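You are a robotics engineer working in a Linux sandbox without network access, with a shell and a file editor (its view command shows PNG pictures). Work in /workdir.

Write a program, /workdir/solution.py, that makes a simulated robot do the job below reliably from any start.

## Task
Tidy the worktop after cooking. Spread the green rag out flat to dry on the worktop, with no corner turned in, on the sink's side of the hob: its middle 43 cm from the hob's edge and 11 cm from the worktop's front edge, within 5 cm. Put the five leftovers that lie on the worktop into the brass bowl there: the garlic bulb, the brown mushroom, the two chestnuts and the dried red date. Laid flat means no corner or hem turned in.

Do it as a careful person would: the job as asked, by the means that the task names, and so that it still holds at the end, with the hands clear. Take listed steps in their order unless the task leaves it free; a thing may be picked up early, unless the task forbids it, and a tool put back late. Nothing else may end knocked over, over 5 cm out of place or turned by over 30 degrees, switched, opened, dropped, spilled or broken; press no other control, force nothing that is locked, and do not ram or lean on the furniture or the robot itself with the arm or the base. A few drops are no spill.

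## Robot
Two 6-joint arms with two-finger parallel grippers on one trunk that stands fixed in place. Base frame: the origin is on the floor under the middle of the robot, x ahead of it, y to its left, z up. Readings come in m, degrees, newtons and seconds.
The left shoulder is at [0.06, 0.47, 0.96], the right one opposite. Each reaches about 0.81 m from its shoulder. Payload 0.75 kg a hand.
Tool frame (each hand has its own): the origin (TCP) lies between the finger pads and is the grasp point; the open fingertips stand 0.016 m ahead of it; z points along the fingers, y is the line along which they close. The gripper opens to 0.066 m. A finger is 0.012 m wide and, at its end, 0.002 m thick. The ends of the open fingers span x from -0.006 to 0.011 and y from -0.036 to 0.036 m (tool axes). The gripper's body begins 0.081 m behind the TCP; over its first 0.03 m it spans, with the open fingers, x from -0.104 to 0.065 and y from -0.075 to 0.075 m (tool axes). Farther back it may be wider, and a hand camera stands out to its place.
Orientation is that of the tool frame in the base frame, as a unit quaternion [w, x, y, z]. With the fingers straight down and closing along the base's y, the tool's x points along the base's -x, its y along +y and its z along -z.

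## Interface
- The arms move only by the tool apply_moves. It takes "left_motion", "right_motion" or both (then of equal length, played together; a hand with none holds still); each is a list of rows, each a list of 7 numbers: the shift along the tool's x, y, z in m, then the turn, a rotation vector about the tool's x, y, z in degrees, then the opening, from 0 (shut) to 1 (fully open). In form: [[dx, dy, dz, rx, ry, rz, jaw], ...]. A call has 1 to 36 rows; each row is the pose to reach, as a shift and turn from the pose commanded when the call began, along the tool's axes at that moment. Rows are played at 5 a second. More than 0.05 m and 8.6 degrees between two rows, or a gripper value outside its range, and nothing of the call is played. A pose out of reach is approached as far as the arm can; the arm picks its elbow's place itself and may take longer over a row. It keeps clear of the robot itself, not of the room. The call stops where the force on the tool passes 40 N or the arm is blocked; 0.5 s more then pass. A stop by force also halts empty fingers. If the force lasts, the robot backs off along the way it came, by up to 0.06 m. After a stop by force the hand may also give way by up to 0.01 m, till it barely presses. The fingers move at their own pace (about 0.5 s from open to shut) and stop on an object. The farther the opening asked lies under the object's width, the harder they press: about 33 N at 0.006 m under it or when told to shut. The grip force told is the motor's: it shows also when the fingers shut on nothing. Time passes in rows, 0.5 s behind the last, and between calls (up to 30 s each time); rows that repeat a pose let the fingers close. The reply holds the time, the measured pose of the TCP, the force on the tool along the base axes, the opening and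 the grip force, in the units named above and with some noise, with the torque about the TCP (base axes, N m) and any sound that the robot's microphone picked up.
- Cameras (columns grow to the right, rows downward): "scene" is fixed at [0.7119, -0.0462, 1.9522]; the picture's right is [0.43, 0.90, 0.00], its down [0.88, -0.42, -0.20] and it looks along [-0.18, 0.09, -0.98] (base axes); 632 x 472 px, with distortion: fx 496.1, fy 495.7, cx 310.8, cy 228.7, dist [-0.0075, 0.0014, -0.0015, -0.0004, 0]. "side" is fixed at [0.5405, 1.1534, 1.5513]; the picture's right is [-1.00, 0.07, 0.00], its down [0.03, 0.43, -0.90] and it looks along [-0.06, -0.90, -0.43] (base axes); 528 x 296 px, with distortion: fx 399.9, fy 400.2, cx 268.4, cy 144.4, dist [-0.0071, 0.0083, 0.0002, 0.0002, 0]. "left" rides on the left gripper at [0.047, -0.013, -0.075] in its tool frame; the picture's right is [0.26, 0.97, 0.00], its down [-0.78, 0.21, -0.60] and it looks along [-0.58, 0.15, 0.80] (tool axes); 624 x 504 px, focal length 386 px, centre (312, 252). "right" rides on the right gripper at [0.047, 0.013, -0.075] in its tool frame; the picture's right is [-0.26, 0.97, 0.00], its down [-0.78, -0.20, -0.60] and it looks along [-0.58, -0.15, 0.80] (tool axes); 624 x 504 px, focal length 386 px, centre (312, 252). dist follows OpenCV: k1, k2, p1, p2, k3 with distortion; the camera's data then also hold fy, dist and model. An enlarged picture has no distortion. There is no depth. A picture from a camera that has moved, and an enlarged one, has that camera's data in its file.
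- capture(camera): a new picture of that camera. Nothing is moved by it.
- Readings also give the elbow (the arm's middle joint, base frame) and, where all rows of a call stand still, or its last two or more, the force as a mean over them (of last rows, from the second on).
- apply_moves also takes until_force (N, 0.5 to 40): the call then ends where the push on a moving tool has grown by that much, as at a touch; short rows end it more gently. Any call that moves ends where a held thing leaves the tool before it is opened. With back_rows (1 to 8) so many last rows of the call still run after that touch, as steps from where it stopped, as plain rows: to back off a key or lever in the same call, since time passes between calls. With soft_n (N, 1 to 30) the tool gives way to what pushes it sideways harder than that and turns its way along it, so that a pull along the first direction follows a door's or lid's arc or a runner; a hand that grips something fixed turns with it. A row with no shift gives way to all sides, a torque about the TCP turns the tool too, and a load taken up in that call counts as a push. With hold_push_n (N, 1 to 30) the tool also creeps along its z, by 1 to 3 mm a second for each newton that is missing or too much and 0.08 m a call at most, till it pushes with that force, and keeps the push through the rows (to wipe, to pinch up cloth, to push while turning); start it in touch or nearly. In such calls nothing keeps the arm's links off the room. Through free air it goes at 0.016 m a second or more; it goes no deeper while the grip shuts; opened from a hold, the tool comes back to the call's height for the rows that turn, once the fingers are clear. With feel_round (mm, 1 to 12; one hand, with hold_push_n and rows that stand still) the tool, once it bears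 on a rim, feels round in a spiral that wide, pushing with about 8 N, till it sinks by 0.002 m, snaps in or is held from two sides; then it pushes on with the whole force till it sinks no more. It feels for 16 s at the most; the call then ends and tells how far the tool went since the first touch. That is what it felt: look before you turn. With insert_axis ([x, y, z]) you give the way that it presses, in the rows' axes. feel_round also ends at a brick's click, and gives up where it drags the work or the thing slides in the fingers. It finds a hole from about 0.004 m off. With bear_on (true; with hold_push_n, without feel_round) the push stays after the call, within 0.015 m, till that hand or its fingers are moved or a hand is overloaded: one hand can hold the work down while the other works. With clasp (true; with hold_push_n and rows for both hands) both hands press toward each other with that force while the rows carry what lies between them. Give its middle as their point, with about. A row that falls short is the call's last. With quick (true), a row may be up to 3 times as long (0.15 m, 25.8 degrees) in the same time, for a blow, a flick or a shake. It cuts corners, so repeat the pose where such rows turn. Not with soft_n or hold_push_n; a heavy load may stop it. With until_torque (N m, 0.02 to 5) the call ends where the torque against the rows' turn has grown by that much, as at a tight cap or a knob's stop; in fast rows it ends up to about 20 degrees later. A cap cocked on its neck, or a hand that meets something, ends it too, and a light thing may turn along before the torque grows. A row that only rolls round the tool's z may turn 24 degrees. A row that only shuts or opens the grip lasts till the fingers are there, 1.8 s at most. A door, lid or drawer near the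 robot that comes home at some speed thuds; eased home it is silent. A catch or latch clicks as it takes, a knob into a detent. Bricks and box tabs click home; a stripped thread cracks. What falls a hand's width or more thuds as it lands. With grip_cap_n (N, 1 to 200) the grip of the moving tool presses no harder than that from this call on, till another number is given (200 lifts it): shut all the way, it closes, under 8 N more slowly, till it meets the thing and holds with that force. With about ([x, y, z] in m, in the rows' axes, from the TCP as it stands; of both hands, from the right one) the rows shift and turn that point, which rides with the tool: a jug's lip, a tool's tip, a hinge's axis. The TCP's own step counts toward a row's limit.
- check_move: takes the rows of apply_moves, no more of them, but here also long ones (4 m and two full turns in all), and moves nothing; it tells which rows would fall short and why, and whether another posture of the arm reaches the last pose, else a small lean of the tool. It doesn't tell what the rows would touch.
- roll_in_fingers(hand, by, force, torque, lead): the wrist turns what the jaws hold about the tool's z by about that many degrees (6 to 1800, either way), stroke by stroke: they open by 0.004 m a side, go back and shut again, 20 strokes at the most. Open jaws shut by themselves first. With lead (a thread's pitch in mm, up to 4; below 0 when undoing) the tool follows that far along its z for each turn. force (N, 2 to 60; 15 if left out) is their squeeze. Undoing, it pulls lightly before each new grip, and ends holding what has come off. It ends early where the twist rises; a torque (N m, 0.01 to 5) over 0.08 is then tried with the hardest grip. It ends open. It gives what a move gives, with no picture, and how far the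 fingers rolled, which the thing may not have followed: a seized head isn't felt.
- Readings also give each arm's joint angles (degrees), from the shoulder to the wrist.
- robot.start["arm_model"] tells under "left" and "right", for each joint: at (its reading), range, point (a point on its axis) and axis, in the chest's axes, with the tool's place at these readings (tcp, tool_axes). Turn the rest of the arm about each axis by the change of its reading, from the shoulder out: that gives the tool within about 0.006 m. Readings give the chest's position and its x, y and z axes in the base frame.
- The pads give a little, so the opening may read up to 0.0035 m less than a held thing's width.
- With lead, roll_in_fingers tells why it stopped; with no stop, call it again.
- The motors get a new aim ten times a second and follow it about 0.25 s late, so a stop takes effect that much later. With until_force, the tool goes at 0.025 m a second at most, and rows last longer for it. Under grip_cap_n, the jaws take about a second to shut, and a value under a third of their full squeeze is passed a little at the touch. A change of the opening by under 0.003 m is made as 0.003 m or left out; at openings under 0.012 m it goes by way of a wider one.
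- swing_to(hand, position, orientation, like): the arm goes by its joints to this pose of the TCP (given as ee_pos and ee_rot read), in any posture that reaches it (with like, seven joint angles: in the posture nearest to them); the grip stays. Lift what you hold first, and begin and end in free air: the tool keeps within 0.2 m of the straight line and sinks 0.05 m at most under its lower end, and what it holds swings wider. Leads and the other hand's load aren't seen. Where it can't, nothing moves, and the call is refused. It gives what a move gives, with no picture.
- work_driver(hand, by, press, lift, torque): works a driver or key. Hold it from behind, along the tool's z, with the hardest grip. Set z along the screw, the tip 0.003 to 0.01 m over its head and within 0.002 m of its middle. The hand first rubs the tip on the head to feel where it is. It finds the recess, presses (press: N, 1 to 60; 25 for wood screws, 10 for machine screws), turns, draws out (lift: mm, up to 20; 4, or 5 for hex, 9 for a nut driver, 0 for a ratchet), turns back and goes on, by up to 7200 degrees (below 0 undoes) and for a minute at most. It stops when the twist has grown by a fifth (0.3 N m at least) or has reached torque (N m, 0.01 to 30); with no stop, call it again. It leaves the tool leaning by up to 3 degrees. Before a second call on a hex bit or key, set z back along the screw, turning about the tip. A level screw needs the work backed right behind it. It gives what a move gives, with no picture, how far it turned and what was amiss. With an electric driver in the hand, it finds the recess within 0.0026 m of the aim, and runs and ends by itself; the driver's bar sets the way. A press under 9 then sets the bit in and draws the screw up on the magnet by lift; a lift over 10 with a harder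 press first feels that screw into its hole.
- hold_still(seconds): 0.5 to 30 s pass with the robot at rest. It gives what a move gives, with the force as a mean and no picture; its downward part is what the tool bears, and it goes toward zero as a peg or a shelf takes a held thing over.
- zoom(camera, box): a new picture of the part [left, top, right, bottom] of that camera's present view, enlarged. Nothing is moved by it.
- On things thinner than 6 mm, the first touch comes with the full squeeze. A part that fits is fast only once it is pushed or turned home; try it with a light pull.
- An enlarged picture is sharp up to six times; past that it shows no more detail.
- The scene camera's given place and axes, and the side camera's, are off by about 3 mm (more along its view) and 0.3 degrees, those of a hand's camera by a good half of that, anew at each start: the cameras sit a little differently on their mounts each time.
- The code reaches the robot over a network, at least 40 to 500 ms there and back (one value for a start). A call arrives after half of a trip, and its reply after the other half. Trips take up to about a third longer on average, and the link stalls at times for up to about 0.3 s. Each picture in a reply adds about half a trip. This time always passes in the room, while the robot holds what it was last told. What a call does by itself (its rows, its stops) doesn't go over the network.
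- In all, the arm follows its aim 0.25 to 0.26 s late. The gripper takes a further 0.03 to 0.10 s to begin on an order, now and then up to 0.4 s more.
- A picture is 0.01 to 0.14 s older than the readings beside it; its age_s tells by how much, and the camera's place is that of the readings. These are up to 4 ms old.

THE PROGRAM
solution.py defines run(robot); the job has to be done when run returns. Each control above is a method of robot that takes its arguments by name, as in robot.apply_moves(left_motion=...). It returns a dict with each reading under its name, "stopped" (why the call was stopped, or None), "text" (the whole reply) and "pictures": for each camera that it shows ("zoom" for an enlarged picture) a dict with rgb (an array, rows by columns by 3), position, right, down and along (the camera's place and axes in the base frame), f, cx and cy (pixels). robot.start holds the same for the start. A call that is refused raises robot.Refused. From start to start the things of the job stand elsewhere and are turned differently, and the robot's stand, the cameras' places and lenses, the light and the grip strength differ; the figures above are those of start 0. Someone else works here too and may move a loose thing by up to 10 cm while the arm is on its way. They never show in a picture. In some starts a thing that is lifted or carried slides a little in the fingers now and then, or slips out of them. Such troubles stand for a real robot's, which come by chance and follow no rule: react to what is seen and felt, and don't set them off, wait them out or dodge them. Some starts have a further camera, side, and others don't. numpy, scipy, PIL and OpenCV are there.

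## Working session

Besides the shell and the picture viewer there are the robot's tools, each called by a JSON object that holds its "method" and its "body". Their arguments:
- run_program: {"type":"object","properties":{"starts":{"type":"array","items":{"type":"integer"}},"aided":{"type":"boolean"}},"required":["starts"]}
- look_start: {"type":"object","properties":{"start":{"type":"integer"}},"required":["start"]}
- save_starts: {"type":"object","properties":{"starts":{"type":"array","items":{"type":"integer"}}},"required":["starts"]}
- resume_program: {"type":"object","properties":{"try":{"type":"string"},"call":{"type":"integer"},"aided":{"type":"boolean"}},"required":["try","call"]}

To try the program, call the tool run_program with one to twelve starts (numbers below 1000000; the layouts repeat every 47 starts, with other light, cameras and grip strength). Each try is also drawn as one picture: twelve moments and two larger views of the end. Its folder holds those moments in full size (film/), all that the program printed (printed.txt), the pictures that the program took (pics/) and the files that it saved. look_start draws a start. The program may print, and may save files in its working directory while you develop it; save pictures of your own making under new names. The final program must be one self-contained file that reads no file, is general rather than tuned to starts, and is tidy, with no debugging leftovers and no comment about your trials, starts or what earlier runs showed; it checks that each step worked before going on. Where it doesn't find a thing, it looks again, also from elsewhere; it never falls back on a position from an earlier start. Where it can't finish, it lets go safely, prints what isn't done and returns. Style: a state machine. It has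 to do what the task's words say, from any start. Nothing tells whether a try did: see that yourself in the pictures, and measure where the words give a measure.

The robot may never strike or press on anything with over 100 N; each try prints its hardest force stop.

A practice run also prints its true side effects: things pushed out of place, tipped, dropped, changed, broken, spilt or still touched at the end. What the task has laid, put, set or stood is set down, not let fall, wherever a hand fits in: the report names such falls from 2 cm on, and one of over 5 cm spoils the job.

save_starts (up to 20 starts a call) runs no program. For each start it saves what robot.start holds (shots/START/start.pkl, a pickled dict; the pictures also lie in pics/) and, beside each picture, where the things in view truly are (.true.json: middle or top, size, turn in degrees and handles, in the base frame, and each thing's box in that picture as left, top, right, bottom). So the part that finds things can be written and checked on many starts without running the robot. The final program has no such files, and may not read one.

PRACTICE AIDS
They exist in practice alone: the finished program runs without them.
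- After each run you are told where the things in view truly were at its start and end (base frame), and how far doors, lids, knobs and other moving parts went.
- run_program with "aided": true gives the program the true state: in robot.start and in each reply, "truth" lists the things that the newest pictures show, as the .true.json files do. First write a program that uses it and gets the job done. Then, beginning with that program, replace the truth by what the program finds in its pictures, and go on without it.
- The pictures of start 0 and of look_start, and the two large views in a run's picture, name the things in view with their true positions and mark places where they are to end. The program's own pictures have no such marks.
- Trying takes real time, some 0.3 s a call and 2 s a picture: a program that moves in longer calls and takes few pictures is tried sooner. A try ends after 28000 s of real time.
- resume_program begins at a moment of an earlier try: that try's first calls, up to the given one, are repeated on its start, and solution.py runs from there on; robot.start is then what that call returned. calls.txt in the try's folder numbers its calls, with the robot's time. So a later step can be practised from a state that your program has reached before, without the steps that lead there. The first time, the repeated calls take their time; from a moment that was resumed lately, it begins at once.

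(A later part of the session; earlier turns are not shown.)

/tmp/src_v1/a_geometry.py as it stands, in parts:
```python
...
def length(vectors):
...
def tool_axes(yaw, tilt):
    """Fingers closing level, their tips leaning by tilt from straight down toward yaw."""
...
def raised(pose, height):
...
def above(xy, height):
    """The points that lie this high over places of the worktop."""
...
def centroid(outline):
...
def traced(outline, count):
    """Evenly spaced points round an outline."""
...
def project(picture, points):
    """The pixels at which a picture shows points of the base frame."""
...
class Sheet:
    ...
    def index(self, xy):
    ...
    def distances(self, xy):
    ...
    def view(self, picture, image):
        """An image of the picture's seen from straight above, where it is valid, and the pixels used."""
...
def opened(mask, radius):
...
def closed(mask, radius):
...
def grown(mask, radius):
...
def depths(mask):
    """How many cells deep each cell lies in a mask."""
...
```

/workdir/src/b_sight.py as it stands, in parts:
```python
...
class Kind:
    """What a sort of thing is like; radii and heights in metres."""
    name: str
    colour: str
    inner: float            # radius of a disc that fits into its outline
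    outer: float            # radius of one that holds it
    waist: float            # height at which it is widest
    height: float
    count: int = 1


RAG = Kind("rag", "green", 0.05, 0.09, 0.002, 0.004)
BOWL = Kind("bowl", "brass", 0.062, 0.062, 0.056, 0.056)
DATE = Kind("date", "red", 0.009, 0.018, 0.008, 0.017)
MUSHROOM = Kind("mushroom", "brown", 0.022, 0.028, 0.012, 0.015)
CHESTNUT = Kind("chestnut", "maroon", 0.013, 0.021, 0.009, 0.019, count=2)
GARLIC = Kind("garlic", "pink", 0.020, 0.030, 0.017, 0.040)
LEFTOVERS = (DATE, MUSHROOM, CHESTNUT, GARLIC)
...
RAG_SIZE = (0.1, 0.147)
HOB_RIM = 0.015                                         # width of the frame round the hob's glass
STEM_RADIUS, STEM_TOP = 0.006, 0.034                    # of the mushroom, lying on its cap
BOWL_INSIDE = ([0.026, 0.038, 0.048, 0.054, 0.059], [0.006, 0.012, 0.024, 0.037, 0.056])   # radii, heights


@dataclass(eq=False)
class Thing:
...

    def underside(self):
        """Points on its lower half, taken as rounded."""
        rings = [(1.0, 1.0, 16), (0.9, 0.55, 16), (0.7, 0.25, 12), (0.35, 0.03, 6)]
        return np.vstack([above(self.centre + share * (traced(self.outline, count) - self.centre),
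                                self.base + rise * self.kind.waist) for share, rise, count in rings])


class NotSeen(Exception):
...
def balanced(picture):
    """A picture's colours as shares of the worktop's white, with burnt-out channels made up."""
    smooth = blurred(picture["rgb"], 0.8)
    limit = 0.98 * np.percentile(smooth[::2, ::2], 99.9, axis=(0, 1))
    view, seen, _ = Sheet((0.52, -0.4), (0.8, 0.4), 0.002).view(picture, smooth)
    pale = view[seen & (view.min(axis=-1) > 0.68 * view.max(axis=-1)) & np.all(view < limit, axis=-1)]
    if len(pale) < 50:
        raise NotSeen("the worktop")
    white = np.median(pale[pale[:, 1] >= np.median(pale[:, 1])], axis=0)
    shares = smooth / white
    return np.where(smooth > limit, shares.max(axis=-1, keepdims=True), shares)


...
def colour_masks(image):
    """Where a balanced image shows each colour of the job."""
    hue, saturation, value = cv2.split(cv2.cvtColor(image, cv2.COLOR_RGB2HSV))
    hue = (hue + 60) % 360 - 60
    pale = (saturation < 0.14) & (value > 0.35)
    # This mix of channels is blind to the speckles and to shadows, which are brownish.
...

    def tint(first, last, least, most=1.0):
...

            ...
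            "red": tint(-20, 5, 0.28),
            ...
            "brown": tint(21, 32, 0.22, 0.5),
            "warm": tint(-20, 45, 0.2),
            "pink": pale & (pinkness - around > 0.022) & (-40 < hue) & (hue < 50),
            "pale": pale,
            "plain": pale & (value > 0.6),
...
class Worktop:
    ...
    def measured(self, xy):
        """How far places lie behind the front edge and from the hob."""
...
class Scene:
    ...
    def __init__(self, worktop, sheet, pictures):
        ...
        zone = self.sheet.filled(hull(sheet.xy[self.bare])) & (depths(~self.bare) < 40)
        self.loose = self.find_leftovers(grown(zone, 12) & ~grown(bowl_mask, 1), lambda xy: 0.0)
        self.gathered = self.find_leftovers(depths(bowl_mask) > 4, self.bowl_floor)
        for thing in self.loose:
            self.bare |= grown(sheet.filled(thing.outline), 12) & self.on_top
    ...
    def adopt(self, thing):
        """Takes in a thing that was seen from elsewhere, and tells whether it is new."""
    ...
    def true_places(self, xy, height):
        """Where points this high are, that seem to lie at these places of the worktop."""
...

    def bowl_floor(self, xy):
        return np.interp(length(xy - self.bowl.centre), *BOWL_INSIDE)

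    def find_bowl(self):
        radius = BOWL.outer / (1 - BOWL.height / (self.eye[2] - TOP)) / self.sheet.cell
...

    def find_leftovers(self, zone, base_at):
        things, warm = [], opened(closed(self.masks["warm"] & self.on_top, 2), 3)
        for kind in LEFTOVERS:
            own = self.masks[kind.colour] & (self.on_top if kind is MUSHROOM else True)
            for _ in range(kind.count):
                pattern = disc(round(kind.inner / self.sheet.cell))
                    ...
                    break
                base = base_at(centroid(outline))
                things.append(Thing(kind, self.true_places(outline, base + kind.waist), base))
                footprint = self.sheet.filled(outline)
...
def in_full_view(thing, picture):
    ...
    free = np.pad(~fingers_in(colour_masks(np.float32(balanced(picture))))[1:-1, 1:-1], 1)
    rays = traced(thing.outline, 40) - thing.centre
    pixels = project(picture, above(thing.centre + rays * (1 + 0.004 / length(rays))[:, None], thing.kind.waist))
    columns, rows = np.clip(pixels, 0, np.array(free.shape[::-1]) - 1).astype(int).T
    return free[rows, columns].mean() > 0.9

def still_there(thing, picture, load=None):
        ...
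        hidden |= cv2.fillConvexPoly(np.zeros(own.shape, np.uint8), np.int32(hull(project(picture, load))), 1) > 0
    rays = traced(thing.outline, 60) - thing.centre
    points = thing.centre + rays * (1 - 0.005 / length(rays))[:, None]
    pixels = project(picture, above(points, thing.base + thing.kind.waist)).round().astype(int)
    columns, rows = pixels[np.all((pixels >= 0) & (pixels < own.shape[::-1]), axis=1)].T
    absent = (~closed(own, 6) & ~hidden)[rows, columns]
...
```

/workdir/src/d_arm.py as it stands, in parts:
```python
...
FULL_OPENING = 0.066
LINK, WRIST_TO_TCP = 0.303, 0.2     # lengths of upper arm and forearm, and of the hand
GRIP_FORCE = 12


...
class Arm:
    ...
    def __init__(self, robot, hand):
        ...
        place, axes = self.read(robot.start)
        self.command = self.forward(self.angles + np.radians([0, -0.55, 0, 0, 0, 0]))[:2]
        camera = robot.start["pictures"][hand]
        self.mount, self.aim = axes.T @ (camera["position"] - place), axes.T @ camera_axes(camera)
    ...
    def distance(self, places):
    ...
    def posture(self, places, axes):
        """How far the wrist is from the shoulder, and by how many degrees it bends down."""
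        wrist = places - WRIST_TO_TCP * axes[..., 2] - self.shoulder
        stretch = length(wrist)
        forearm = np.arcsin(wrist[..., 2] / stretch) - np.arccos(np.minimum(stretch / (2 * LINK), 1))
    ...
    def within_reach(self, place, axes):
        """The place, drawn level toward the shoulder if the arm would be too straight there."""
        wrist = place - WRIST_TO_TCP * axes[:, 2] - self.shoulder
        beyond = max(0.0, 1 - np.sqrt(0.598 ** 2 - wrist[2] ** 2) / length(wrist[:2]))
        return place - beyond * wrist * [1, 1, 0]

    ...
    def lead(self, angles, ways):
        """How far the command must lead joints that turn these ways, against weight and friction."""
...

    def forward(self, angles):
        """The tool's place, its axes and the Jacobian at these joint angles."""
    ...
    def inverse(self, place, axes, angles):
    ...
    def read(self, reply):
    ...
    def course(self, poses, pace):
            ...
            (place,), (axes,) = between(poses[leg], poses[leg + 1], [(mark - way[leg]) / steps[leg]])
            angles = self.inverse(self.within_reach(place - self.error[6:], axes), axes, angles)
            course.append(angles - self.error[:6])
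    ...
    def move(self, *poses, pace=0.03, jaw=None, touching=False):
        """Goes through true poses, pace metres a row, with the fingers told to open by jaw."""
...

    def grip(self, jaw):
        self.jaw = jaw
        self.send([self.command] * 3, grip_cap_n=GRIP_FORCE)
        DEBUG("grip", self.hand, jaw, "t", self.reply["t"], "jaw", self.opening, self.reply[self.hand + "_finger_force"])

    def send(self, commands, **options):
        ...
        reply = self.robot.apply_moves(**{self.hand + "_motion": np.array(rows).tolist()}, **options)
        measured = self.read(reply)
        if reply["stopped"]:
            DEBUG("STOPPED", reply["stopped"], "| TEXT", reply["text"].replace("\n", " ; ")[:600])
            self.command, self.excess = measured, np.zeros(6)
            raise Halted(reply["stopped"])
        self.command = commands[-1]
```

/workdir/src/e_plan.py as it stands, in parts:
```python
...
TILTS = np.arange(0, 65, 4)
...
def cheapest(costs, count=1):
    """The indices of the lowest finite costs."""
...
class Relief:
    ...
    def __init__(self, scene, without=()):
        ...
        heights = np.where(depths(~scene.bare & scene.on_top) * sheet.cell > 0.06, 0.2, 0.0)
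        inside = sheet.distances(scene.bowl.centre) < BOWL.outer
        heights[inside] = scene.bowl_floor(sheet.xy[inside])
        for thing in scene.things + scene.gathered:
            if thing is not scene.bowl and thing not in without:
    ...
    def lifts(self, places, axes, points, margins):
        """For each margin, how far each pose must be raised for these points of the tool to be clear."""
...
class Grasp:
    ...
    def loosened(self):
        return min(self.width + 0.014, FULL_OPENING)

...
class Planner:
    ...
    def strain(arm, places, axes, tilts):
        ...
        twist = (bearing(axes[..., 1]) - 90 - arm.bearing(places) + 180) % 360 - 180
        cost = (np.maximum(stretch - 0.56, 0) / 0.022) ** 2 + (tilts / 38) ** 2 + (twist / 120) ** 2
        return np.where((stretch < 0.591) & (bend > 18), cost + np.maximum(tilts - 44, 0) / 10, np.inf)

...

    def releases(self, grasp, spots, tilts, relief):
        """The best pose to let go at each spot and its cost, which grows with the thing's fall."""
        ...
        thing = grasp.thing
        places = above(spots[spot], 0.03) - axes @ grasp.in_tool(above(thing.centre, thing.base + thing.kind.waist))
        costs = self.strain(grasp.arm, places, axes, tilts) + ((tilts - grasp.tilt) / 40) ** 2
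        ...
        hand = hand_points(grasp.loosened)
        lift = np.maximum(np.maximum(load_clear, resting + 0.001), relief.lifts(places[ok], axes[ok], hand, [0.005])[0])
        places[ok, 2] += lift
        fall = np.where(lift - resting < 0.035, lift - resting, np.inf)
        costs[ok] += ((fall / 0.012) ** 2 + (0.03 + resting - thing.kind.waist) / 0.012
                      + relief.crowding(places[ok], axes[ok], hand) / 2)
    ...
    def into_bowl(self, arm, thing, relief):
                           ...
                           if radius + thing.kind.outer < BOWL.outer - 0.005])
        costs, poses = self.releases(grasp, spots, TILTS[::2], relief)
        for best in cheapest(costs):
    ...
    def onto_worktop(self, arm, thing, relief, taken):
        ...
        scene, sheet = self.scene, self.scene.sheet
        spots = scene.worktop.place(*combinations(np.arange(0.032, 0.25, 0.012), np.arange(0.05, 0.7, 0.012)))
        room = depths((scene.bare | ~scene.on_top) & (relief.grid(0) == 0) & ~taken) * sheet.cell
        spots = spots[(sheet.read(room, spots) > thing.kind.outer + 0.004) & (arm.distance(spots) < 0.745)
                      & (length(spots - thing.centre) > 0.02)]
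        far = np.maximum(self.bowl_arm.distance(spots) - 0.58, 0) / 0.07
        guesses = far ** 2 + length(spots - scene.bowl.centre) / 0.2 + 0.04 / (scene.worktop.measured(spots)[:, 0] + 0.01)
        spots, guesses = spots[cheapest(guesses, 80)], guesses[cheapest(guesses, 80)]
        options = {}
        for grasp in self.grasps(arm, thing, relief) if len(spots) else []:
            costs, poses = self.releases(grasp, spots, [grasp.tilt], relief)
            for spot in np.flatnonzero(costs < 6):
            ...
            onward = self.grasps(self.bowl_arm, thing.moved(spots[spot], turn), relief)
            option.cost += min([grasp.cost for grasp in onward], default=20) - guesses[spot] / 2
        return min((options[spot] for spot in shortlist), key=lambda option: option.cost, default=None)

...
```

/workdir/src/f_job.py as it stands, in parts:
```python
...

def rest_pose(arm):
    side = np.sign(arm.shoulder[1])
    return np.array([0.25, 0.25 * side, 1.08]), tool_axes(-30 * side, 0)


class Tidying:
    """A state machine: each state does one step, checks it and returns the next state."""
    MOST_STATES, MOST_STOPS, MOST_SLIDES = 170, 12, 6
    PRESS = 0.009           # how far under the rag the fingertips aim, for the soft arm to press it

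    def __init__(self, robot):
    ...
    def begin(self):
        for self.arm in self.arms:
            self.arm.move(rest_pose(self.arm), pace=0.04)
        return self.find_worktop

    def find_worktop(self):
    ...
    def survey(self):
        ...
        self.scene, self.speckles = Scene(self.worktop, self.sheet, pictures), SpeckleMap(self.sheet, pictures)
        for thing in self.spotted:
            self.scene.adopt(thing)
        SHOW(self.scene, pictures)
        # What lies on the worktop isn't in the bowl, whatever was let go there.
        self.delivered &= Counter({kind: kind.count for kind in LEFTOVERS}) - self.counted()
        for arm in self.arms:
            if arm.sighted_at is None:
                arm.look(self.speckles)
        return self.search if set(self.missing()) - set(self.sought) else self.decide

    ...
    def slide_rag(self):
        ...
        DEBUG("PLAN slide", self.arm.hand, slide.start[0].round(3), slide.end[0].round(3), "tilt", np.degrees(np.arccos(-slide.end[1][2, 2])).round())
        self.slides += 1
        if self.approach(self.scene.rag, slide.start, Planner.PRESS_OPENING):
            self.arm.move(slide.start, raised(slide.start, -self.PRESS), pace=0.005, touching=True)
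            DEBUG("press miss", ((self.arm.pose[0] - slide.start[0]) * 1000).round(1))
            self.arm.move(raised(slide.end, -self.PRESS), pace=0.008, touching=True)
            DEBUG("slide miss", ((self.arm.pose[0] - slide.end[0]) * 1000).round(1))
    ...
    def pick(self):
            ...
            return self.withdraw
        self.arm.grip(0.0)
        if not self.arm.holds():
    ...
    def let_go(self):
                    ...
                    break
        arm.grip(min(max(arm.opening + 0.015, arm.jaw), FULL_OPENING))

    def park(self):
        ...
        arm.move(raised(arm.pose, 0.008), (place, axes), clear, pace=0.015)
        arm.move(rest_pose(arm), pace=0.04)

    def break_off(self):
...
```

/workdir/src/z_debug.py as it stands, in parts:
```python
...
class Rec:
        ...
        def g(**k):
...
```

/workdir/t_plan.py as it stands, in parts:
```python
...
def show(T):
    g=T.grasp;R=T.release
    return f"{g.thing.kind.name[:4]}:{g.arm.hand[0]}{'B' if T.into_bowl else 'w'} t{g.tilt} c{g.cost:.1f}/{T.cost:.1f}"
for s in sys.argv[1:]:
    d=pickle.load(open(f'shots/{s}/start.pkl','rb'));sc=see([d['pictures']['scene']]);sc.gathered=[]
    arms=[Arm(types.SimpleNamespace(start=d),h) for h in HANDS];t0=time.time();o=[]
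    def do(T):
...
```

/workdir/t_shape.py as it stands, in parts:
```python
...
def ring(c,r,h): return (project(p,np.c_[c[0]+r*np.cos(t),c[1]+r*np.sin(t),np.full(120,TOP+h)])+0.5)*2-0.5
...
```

View /workdir/v/a.png

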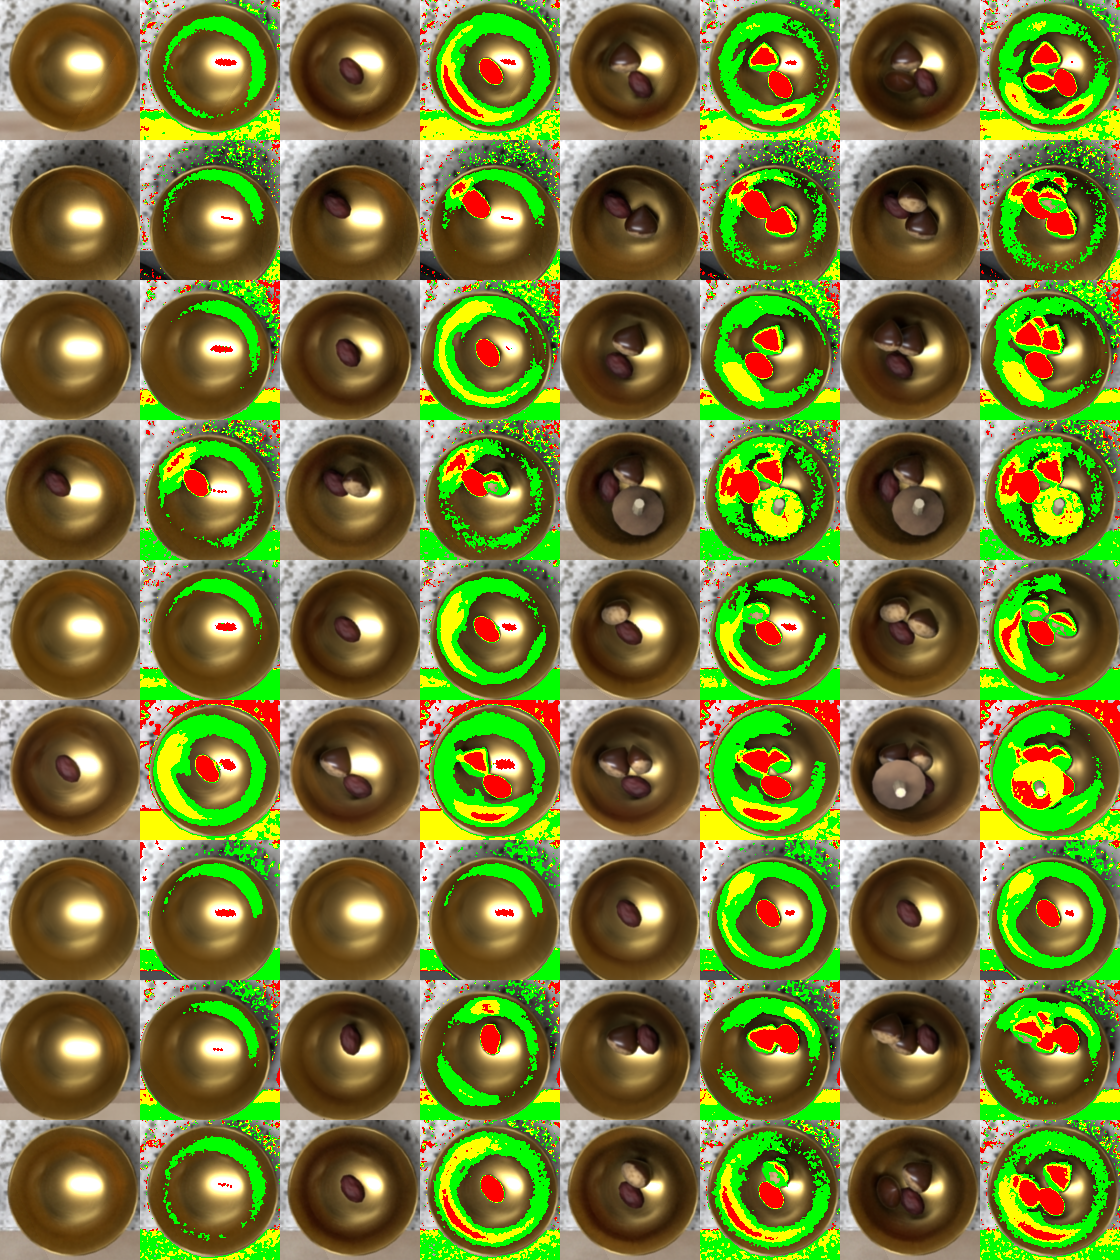

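```bash
cd /workdir && python3 - <<'E'
def edit(p,*pairs):
    s=open(p).read()
    for a,b in pairs:
        assert s.count(a)==1,(p,a,s.count(a))
        s=s.replace(a,b)
    open(p,'w').write(s)

edit('src/b_sight.py',
("    count: int = 1\n","    count: int = 1\n    grip: float = 9         # newtons\n"),
('0.012, 0.015)\n','0.012, 0.015, grip=5)\n'),
("HOB_RIM = 0.015                                         # width of the frame round the hob's glass\n",
 "HOB_RIM, HOB_HEIGHT = 0.015, 0.018                      # of the frame round the hob's glass\n"),
("# radii, heights\n","# radii, heights\nHEAP_TOP = 0.024                                        # of small things in the bowl\n"),
("""    pale = view[seen & (view.min(axis=-1) > 0.68 * view.max(axis=-1)) & np.all(view < limit, axis=-1)]
""","""    greenish = view @ [-0.59, 1, -0.59] > 0
    pale = view[seen & (view.min(axis=-1) > 0.68 * view.max(axis=-1)) & np.all(view < limit, axis=-1) & ~greenish]
"""),
("""            "warm": tint(-20, 45, 0.2),
""","""            "warm": tint(-20, 45, 0.2),
            "redder than brass": (hue < 34) & (saturation > 0.2),
"""),
("""        self.loose = self.find_leftovers(grown(zone, 12) & ~grown(bowl_mask, 1), lambda xy: 0.0)
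        self.gathered = self.find_leftovers(depths(bowl_mask) > 4, self.bowl_floor)
""","""        self.loose = self.find_leftovers(LEFTOVERS, grown(zone, 12) & ~grown(bowl_mask, 1), 0.0)
        # In the bowl the small things form a heap, on which the big ones rest.
        heap = opened(closed(opened(self.masks["redder than brass"] & (depths(bowl_mask) > 20), 1), 3), 4)
        self.heap = self.true_places(sheet.xy[heap], HEAP_TOP)
        self.gathered = self.find_leftovers((MUSHROOM, GARLIC), depths(bowl_mask) > 4, 0.75 * HEAP_TOP)
"""),
("""    def bowl_floor(self, xy):
        return np.interp(length(xy - self.bowl.centre), *BOWL_INSIDE)

""",""),
("""    def find_leftovers(self, zone, base_at):""","""    def find_leftovers(self, kinds, zone, base):"""),
("""        for kind in LEFTOVERS:
            own = self.masks[kind.colour] & (self.on_top if kind is MUSHROOM else True)
""","""        for kind in kinds:
            # A wooden floor has the mushroom's colour.
            own = self.masks[kind.colour] & (self.on_top | (kind is not MUSHROOM or base > 0))
"""),
("                base = base_at(centroid(outline))\n",""),
("""    rays = traced(thing.outline, 60) - thing.centre
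    points = thing.centre + rays * (1 - 0.005 / length(rays))[:, None]
    pixels = project(picture, above(points, thing.base + thing.kind.waist)).round().astype(int)
""","""    pixels = project(picture, thing.ring(-0.009 if thing.kind is GARLIC else -0.005)).round().astype(int)
"""),
("""    rays = traced(thing.outline, 40) - thing.centre
    pixels = project(picture, above(thing.centre + rays * (1 + 0.004 / length(rays))[:, None], thing.kind.waist))
    columns, rows = np.clip(pixels, 0, np.array(free.shape[::-1]) - 1).astype(int).T
""","""    columns, rows = np.clip(project(picture, thing.ring(0.004)), 0, np.array(free.shape[::-1]) - 1).astype(int).T
"""),
("""    def underside(self):""","""    def ring(self, beyond):
        \"\"\"Points round its waist, this far beyond its outline.\"\"\"
        rays = traced(self.outline, 60) - self.centre
        return above(self.centre + rays * (1 + beyond / length(rays))[:, None], self.base + self.kind.waist)

    def underside(self):"""),
)

edit('src/d_arm.py',
("GRIP_FORCE = 12\n","MOST_STRETCH = 0.584                # from shoulder to wrist; beyond it friction reads like a collision\n"),
("""        self.command = self.forward(self.angles + np.radians([0, -0.55, 0, 0, 0, 0]))[:2]
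""","""        self.command, self.command_guessed = self.hanging_from(), False
"""),
("""        wrist = places - WRIST_TO_TCP * axes[..., 2] - self.shoulder
        stretch""","""        wrist = places - self.error[6:] - WRIST_TO_TCP * axes[..., 2] - self.shoulder
        stretch"""),
("""        wrist = place - WRIST_TO_TCP * axes[:, 2] - self.shoulder
        beyond = max(0.0, 1 - np.sqrt(0.598 ** 2 - wrist[2] ** 2) / length(wrist[:2]))
""","""        wrist = place - self.error[6:] - WRIST_TO_TCP * axes[:, 2] - self.shoulder
        beyond = max(0.0, 1 - np.sqrt((MOST_STRETCH + 0.004) ** 2 - wrist[2] ** 2) / length(wrist[:2]))
"""),
("self.inverse(self.within_reach(place - self.error[6:], axes), axes, angles)","self.inverse(self.within_reach(place, axes) - self.error[6:], axes, angles)"),
("""    def forward(self""","""    def hanging_from(self):
        \"\"\"The command from which the arm would have sagged to where it is.\"\"\"
        return self.forward(self.angles + np.radians([0, -0.55, 0, 0, 0, 0]))[:2]

    def forward(self"""),
("""    def grip(self, jaw):
        self.jaw = jaw
        self.send([self.command] * 3, grip_cap_n=GRIP_FORCE)
""","""    def rest(self):
        \"\"\"Goes out of the cameras' way; after that long move the joints' lead tells the command.\"\"\"
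        side = np.sign(self.shoulder[1])
        self.move((np.array([0.25, 0.25 * side, 1.08]), tool_axes(-30 * side, 0)), pace=0.04)
        if self.command_guessed:
            self.command = self.forward(self.angles + self.lead(self.angles, self.ways))[:2]
            self.command_guessed, self.excess = False, np.zeros(6)

    def grip(self, jaw, **options):
        self.jaw = jaw
        self.send([self.command] * 3, **options)
"""),
("""        measured = self.read(reply)
""","""        self.read(reply)
"""),
("""            self.command, self.excess = measured, np.zeros(6)
""","""            self.command, self.command_guessed, self.excess = self.hanging_from(), True, np.zeros(6)
"""),
)

edit('src/e_plan.py',
("""        inside = sheet.distances(scene.bowl.centre) < BOWL.outer
        heights[inside] = scene.bowl_floor(sheet.xy[inside])
""","""        heights = np.maximum(heights, HOB_HEIGHT * (scene.on_top & (scene.worktop.measured(sheet.xy)[..., 1] < 0.002)))
        radii = sheet.distances(scene.bowl.centre)
        heights[radii < BOWL.outer] = np.interp(radii[radii < BOWL.outer], *BOWL_INSIDE)
        heap = tuple(sheet.index(scene.heap).T)
        heights[heap] = np.maximum(heights[heap], HEAP_TOP)
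"""),
("return min(self.width + 0.014, FULL_OPENING)","return min(self.width + 0.011, FULL_OPENING)"),
("""        cost = (np.maximum(stretch - 0.56, 0) / 0.022) ** 2 + (tilts / 38) ** 2 + (twist / 120) ** 2
        return np.where((stretch < 0.591) & (bend > 18), cost + np.maximum(tilts - 44, 0) / 10, np.inf)""",
"""        cost = ((np.maximum(stretch - 0.555, 0) / 0.019) ** 2 + (twist / 120) ** 2
                + (tilts / 38) ** 2 + np.maximum(tilts - 48, 0) / 10)
        return np.where((stretch < MOST_STRETCH) & (bend > 20), cost, np.inf)"""),
("    def releases(self, grasp, spots, tilts, relief):","    def releases(self, grasp, spots, height, tilts, relief):"),
("""        \"\"\"The best pose to let go at each spot and its cost, which grows with the thing's fall.\"\"\"""",
 """        \"\"\"The best pose to let go at each spot, reached from this height, and its cost, which grows with the fall.\"\"\""""),
("places = above(spots[spot], 0.03) - axes","places = above(spots[spot], height) - axes"),
("(0.03 + resting - thing.kind.waist)","(height + resting - thing.kind.waist)"),
("relief.lifts(places[ok], axes[ok], hand, [0.005])","relief.lifts(places[ok], axes[ok], hand, [0.004])"),
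("self.releases(grasp, spots, TILTS[::2], relief)","self.releases(grasp, spots, 0.06, TILTS[::2], relief)"),
("self.releases(grasp, spots, [grasp.tilt], relief)","self.releases(grasp, spots, 0.025, [grasp.tilt], relief)"),
("np.arange(0.032, 0.25, 0.012), np.arange(0.05, 0.7, 0.012)","np.arange(0.032, 0.25, 0.008), np.arange(0.05, 0.7, 0.008)"),
("> thing.kind.outer + 0.004) & (arm.distance(spots) < 0.745)","> thing.kind.outer + 0.001) & (arm.distance(spots) < 0.735)"),
("""        spots, guesses = spots[cheapest(guesses, 80)], guesses[cheapest(guesses, 80)]
""","""        order = np.argsort(guesses)
        likely = np.r_[order[:40], order[40:600:8]]
        spots, guesses = spots[likely], guesses[likely]
"""),
("""            option.cost += min([grasp.cost for grasp in onward], default=20) - guesses[spot] / 2
""","""            option.cost += min([grasp.cost for grasp in onward] + [10]) - guesses[spot] / 2
"""),
("""        far = np.maximum(self.bowl_arm.distance(spots) - 0.58, 0) / 0.07
""","""        far = np.clip(self.bowl_arm.distance(spots) - 0.58, 0, 0.19) / 0.07
"""),
)

edit('src/f_job.py',
("""def rest_pose(arm):
    side = np.sign(arm.shoulder[1])
    return np.array([0.25, 0.25 * side, 1.08]), tool_axes(-30 * side, 0)


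""",""),
("""        for self.arm in self.arms:
            self.arm.move(rest_pose(self.arm), pace=0.04)
""","""        for arm in self.arms:
            self.arm = arm
            arm.rest()
"""),
("""        for thing in self.spotted:
            self.scene.adopt(thing)
""","""        self.spotted = [thing for thing in self.spotted if self.scene.adopt(thing)]
"""),
("""                self.arm.move(rest_pose(self.arm), pace=0.04)
            self.arm = arm
""","""                self.arm.rest()
            self.arm = arm
"""),
("""        self.arm.move(rest_pose(self.arm), pace=0.04)
        return self.survey
""","""        self.arm.rest()
        return self.survey
"""),
("        arm.move(rest_pose(arm), pace=0.04)\n","        arm.rest()\n"),
("    PRESS = 0.009           # how far under the rag the fingertips aim, for the soft arm to press it\n",""),
("""        self.slides += 1
""","""        # The soft arm presses by aiming under the rag, a little deeper at each further go.
        press = 0.009 + 0.001 * self.slides
        self.slides += 1
"""),
("raised(slide.start, -self.PRESS)","raised(slide.start, -press)"),
("raised(slide.end, -self.PRESS)","raised(slide.end, -press)"),
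("self.arm.grip(0.0)","self.arm.grip(0.0, grip_cap_n=grasp.thing.kind.grip)"),
("""        arm.grip(min(max(arm.opening + 0.015, arm.jaw), FULL_OPENING))
""","""        if arm.jaw == 0:
            arm.grip(min(arm.opening + 0.012, FULL_OPENING))
"""),
)
edit('t_plan.py',("sc.gathered=[]\n","sc.gathered=[];sc.heap=sc.heap[:0]\n"),("f\"{g.thing.kind.name[:4]}:{g.arm.hand[0]}{'B' if T.into_bowl else 'w'} t{g.tilt} c{g.cost:.1f}/{T.cost:.1f}\"","f\"{g.thing.kind.name[:1]}:{g.arm.hand[0]}{'B' if T.into_bowl else 'w'} t{g.tilt} s{g.arm.posture(*g.pose)[0]*1000-500:.0f} c{T.cost:.0f}\""))
E
./mk.sh && (timeout 550 python3 t_plan.py $(seq 0 23) > /tmp/p1.txt 2>&1 & timeout 550 python3 t_plan.py $(seq 24 46) > /tmp/p2.txt 2>&1; wait); cat /tmp/p1.txt /tmp/p2.txt | sed 's/ h[0-9]*//g; s/ press[^]]*]//; s/ sh\[0 0\]//; s/ | d:rB t[0-9]* s[0-9-]* c[0-9]//; s/\[[^]]*\] [0-9]*s//' | cut -c1-200
```

```text
0  m:lw t32 s66 c5 @[ 32 338] | rag t36 | c:rB t44 s59 c5 | c:rB t52 s81 c8 | m:rB t40 s59 c4 | g:rB t20 s53 c5
1  m:lw t36 s55 c5 @[ 32 330] | rag t32 | c:rB t40 s65 c4 | c:rB t52 s75 c7 | m:rB t40 s55 c5 | g:rB t12 s67 c5
2  m:rw t40 s71 c4 @[ 56 106] | rag t40 sh[-10   0] | c:rB t24 s49 c3 | c:rB t32 s60 c4 | m:rB t0 s20 c2 | g:rB t8 s57 c4
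3  m:lw t48 s59 c6 @[ 32 330] | rag t36 | c:rB t40 s60 c4 | c:rB t52 s67 c6 | m:rB t36 s62 c5 | g:rB t12 s47 c5
4  m:rw t44 s69 c4 @[ 64 114] | rag t40 | c:rB t32 s59 c3 | c:rB t44 s61 c5 | m:rB t0 s43 c2 | g:rB t8 s48 c4
5  m:rw t40 s60 c3 @[ 64 114] | rag t36 | c:rB t44 s56 c4 | m:rB t4 s45 c2 | c:lw t28 s-33 c5 @[ 32 354] | c:rB t40 s59 c5 | g:rB t16 s54 c4
6  m:lw t48 s72 c7 @[ 32 330] | rag t32 | c:rB t44 s55 c4 | c:rB t52 s71 c7 | m:rB t36 s56 c5 | g:rB t12 s37 c5
7  m:lw t32 s59 c4 @[ 32 338] | rag t36 | c:rB t44 s58 c5 | c:rB t52 s80 c8 | m:rB t40 s59 c5 | g:rB t8 s54 c5
8  m:lw t44 s69 c6 @[ 32 338] | rag t32 | c:rB t40 s63 c5 | c:rB t52 s72 c7 | m:rB t40 s60 c5 | g:rB t12 s60 c5
9  m:rw t48 s81 c6 @[104 130] | rag t40 | c:rB t32 s58 c4 | c:rB t44 s62 c5 | m:rB t8 s55 c3 | g:rB t24 s80 c8
10  m:rw t32 s59 c3 @[ 56 130] | rag t44 | c:rB t32 s59 c3 | c:rB t44 s61 c5 | m:rB t8 s24 c3 | g:rB t8 s51 c5
11  m:lw t36 s47 c5 @[ 32 330] | rag t36 | c:rB t44 s53 c4 | c:rB t52 s74 c7 | m:rB t40 s58 c5 | g:rB t12 s59 c5
12  m:rw t44 s65 c4 @[120  58] | rag t40 sh[-10   0] | c:rB t24 s56 c3 | c:rB t36 s53 c4 | m:rB t4 s58 c3 | g:rB t0 s34 c4
13  m:lw t48 s53 c7 @[ 32 330] | rag t40 | c:rB t40 s65 c5 | c:rB t52 s70 c7 | m:rB t40 s56 c5 | g:rB t20 s26 c6
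14  m:rw t48 s83 c7 @[ 72 114] | rag t40 | c:rB t40 s55 c4 | c:rB t48 s70 c6 | m:rB t8 s58 c3 | g:rB t20 s59 c5
15  m:rw t40 s69 c4 @[ 80 114] | rag t40 | c:rB t32 s62 c4 | c:rB t44 s64 c5 | m:rB t4 s50 c3 | g:rB t16 s54 c4
16  m:lw t24 s50 c6 @[ 32 338] | rag t28 | c:rB t48 s83 c8 | c:lB t0 s39 c8 | m:lB t24 s55 c6 | g:rw t36 s59 c3 @[ 88 106] | g:rw t12 s53 c1 @[72 82] | g:rw t4 s55 c1 @[56 98] | g:rw t4 s49 c1 @[64 66
17  m:lw t32 s60 c6 @[ 32 330] | rag t28 | c:rB t52 s74 c8 | c:lB t0 s40 c8 | m:lB t24 s55 c6 | g:rw t8 s50 c1 @[72 74] | g:rw t12 s30 c2 @[88 90] | g:rw t12 s51 c2 @[64 74] | g:rw t8 s38 c2 @[80 90] 
18  m:lw t32 s58 c6 @[ 32 330] | rag t28 | c:rB t52 s76 c8 | c:lB t0 s34 c8 | m:lB t24 s52 c6 | g:rw t16 s48 c2 @[80 90] | g:rB t8 s56 c5
19  m:lw t32 s64 c5 @[ 32 330] | rag t32 | c:rB t40 s66 c4 | c:rB t52 s75 c7 | m:rB t36 s58 c5 | g:rB t16 s51 c4
20  m:lw t36 s60 c5 @[ 32 330] | rag t32 | c:rB t40 s62 c4 | c:rB t52 s71 c7 | m:rB t36 s55 c5 | g:rB t0 s45 c4
21  m:lw t24 s43 c5 @[ 32 330] | rag t28 | c:rB t52 s68 c7 | c:lB t0 s38 c7 | m:lB t24 s58 c6 | g:rw t12 s60 c3 @[80 90] | g:rw t8 s52 c2 @[88 66] | g:rw t8 s48 c2 @[64 74] | g:rw t8 s50 c2 @[88 98] |
22  m:rw t48 s62 c4 @[168  58] | rag t36 | c:rB t32 s54 c3 | c:rB t44 s56 c5 | m:rB t16 s57 c3 | g:rB t0 s39 c5
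23  m:lw t36 s62 c5 @[ 32 330] | rag t32 | c:rB t40 s61 c5 | c:rB t52 s70 c6 | m:rB t40 s57 c4 | g:rB t36 s63 c6
24  m:rw t36 s65 c3 @[ 64 114] | rag t40 | c:rB t32 s52 c3 | c:rB t44 s54 c5 | m:rB t0 s37 c2 | g:rB t12 s57 c5
25  m:lw t44 s59 c7 @[ 32 338] | rag t40 | c:rB t52 s65 c7 | m:rB t48 s59 c5 | c:lw t36 s35 c8 @[ 32 370] | c:rB t48 s67 c7 | g:rB t40 s67 c7
26  m:lw t44 s43 c7 @[ 32 330] | rag t40 | c:rB t48 s72 c7 | m:rB t48 s65 c6 | c:lw t40 s27 c7 @[ 32 346] | c:rB t48 s60 c7 | g:rB t20 s55 c6
27  m:rw t40 s63 c3 @[ 88 122] | rag t36 | c:rB t32 s62 c4 | c:rB t44 s64 c5 | m:rB t4 s54 c2 | g:rB t24 s55 c5
28  m:rw t40 s71 c4 @[ 48 114] | rag t36 | c:rB t44 s61 c4 | m:rB t0 s49 c2 | c:lw t28 s9 c6 @[ 32 354] | c:rB t40 s63 c6 | g:rB t8 s52 c5
29  m:rw t40 s77 c5 @[64 74] | rag t40 | c:rB t40 s60 c4 | c:rB t52 s63 c7 | m:rB t8 s45 c3 | g:rB t24 s59 c6
30  m:rw t40 s76 c5 @[ 72 122] | rag t40 | c:rB t52 s61 c6 | m:rB t16 s53 c3 | c:lw t36 s29 c7 @[ 32 354] | c:rB t48 s62 c7 | g:rB t36 s59 c9
31  m:lw t48 s64 c6 @[ 32 338] | rag t36 | c:rB t44 s54 c4 | c:rB t52 s76 c7 | m:rB t40 s61 c5
32  m:rw t36 s66 c3 @[104 130] | rag t40 | c:rB t20 s59 c2 | c:rB t32 s57 c4 | m:rB t4 s50 c3 | g:rB t16 s63 c5
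33  m:rw t36 s65 c3 @[128 130] | rag t40 | c:rB t24 s51 c3 | c:rB t32 s60 c4 | m:rB t12 s45 c3 | g:rB t0 s17 c4
34  m:rw t52 s82 c8 @[ 88 122] | rag t40 | c:rB t44 s55 c5 | c:rB t52 s67 c7 | m:rB t16 s58 c4 | g:rB t12 s24 c6
35  m:lw t32 s19 c5 @[ 32 330] | rag t32 | c:rB t44 s58 c4 | c:rB t52 s80 c8 | m:rB t40 s63 c6 | g:rB t16 s6 c5
36  m:lw t44 s56 c7 @[ 32 330] | rag t40 | c:rB t52 s68 c7 | m:rB t48 s70 c6 | c:lB t20 s59 c11 | g:rB t16 s54 c6
37  m:lw t36 s55 c5 @[ 32 330] | rag t36 | c:rB t40 s67 c5 | c:rB t52 s76 c8 | m:rB t36 s54 c5 | g:rB t4 s52 c4
38  m:rw t36 s66 c3 @[ 64 114] | rag t40 | c:rB t28 s62 c4 | c:rB t40 s63 c5 | m:rB t0 s33 c3 | g:rB t8 s56 c4
39  m:lw t32 s44 c5 @[ 32 330] | rag t36 | c:rB t40 s65 c4 | c:rB t52 s74 c7 | m:rB t40 s56 c5 | g:rB t28 s60 c6
40  m:lw t28 s55 c7 @[ 32 330] | rag t28 | c:lB t0 s36 c8 | c:lB t4 s56 c7 | m:lB t24 s50 c7 | g:rw t12 s60 c2 @[80 98] | g:rw t12 s55 c2 @[72 74] | g:rw t8 s51 c1 @[56 98] | g:rw t8 s49 c1 @[72 82] |
41  m:rw t36 s59 c3 @[120 146] | rag t40 | c:rB t32 s53 c3 | c:rB t44 s54 c5 | m:rB t12 s57 c3 | g:rB t0 s43 c4
42  m:lw t52 s77 c11 @[ 32 330] | rag t40 | c:rB t52 s64 c7 | m:rB t48 s64 c6 | c:lw t36 s30 c8 @[ 32 354] | c:rB t48 s64 c8 | g:rB t12 s62 c6
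43  rag t36 | c:rB t44 s55 c4 | c:rB t52 s76 c7 | m:rB t44 s69 c8 | g:rB t4 s58 c5
44  m:lw t32 s36 c5 @[ 32 330] | rag t36 | c:rB t44 s58 c4 | c:rB t52 s78 c8 | m:rB t40 s60 c5 | g:rB t0 s53 c5
45  m:lw t32 s41 c5 @[ 32 330] | rag t36 | c:rB t44 s55 c4 | c:rB t52 s77 c7 | m:rB t36 s62 c5 | g:rB t32 s65 c7
46  m:lw t32 s55 c4 @[ 32 338] | rag t36 | c:rB t44 s57 c5 | c:rB t52 s79 c8 | m:rB t36 s57 c5 | g:rB t16 s54 c5
```

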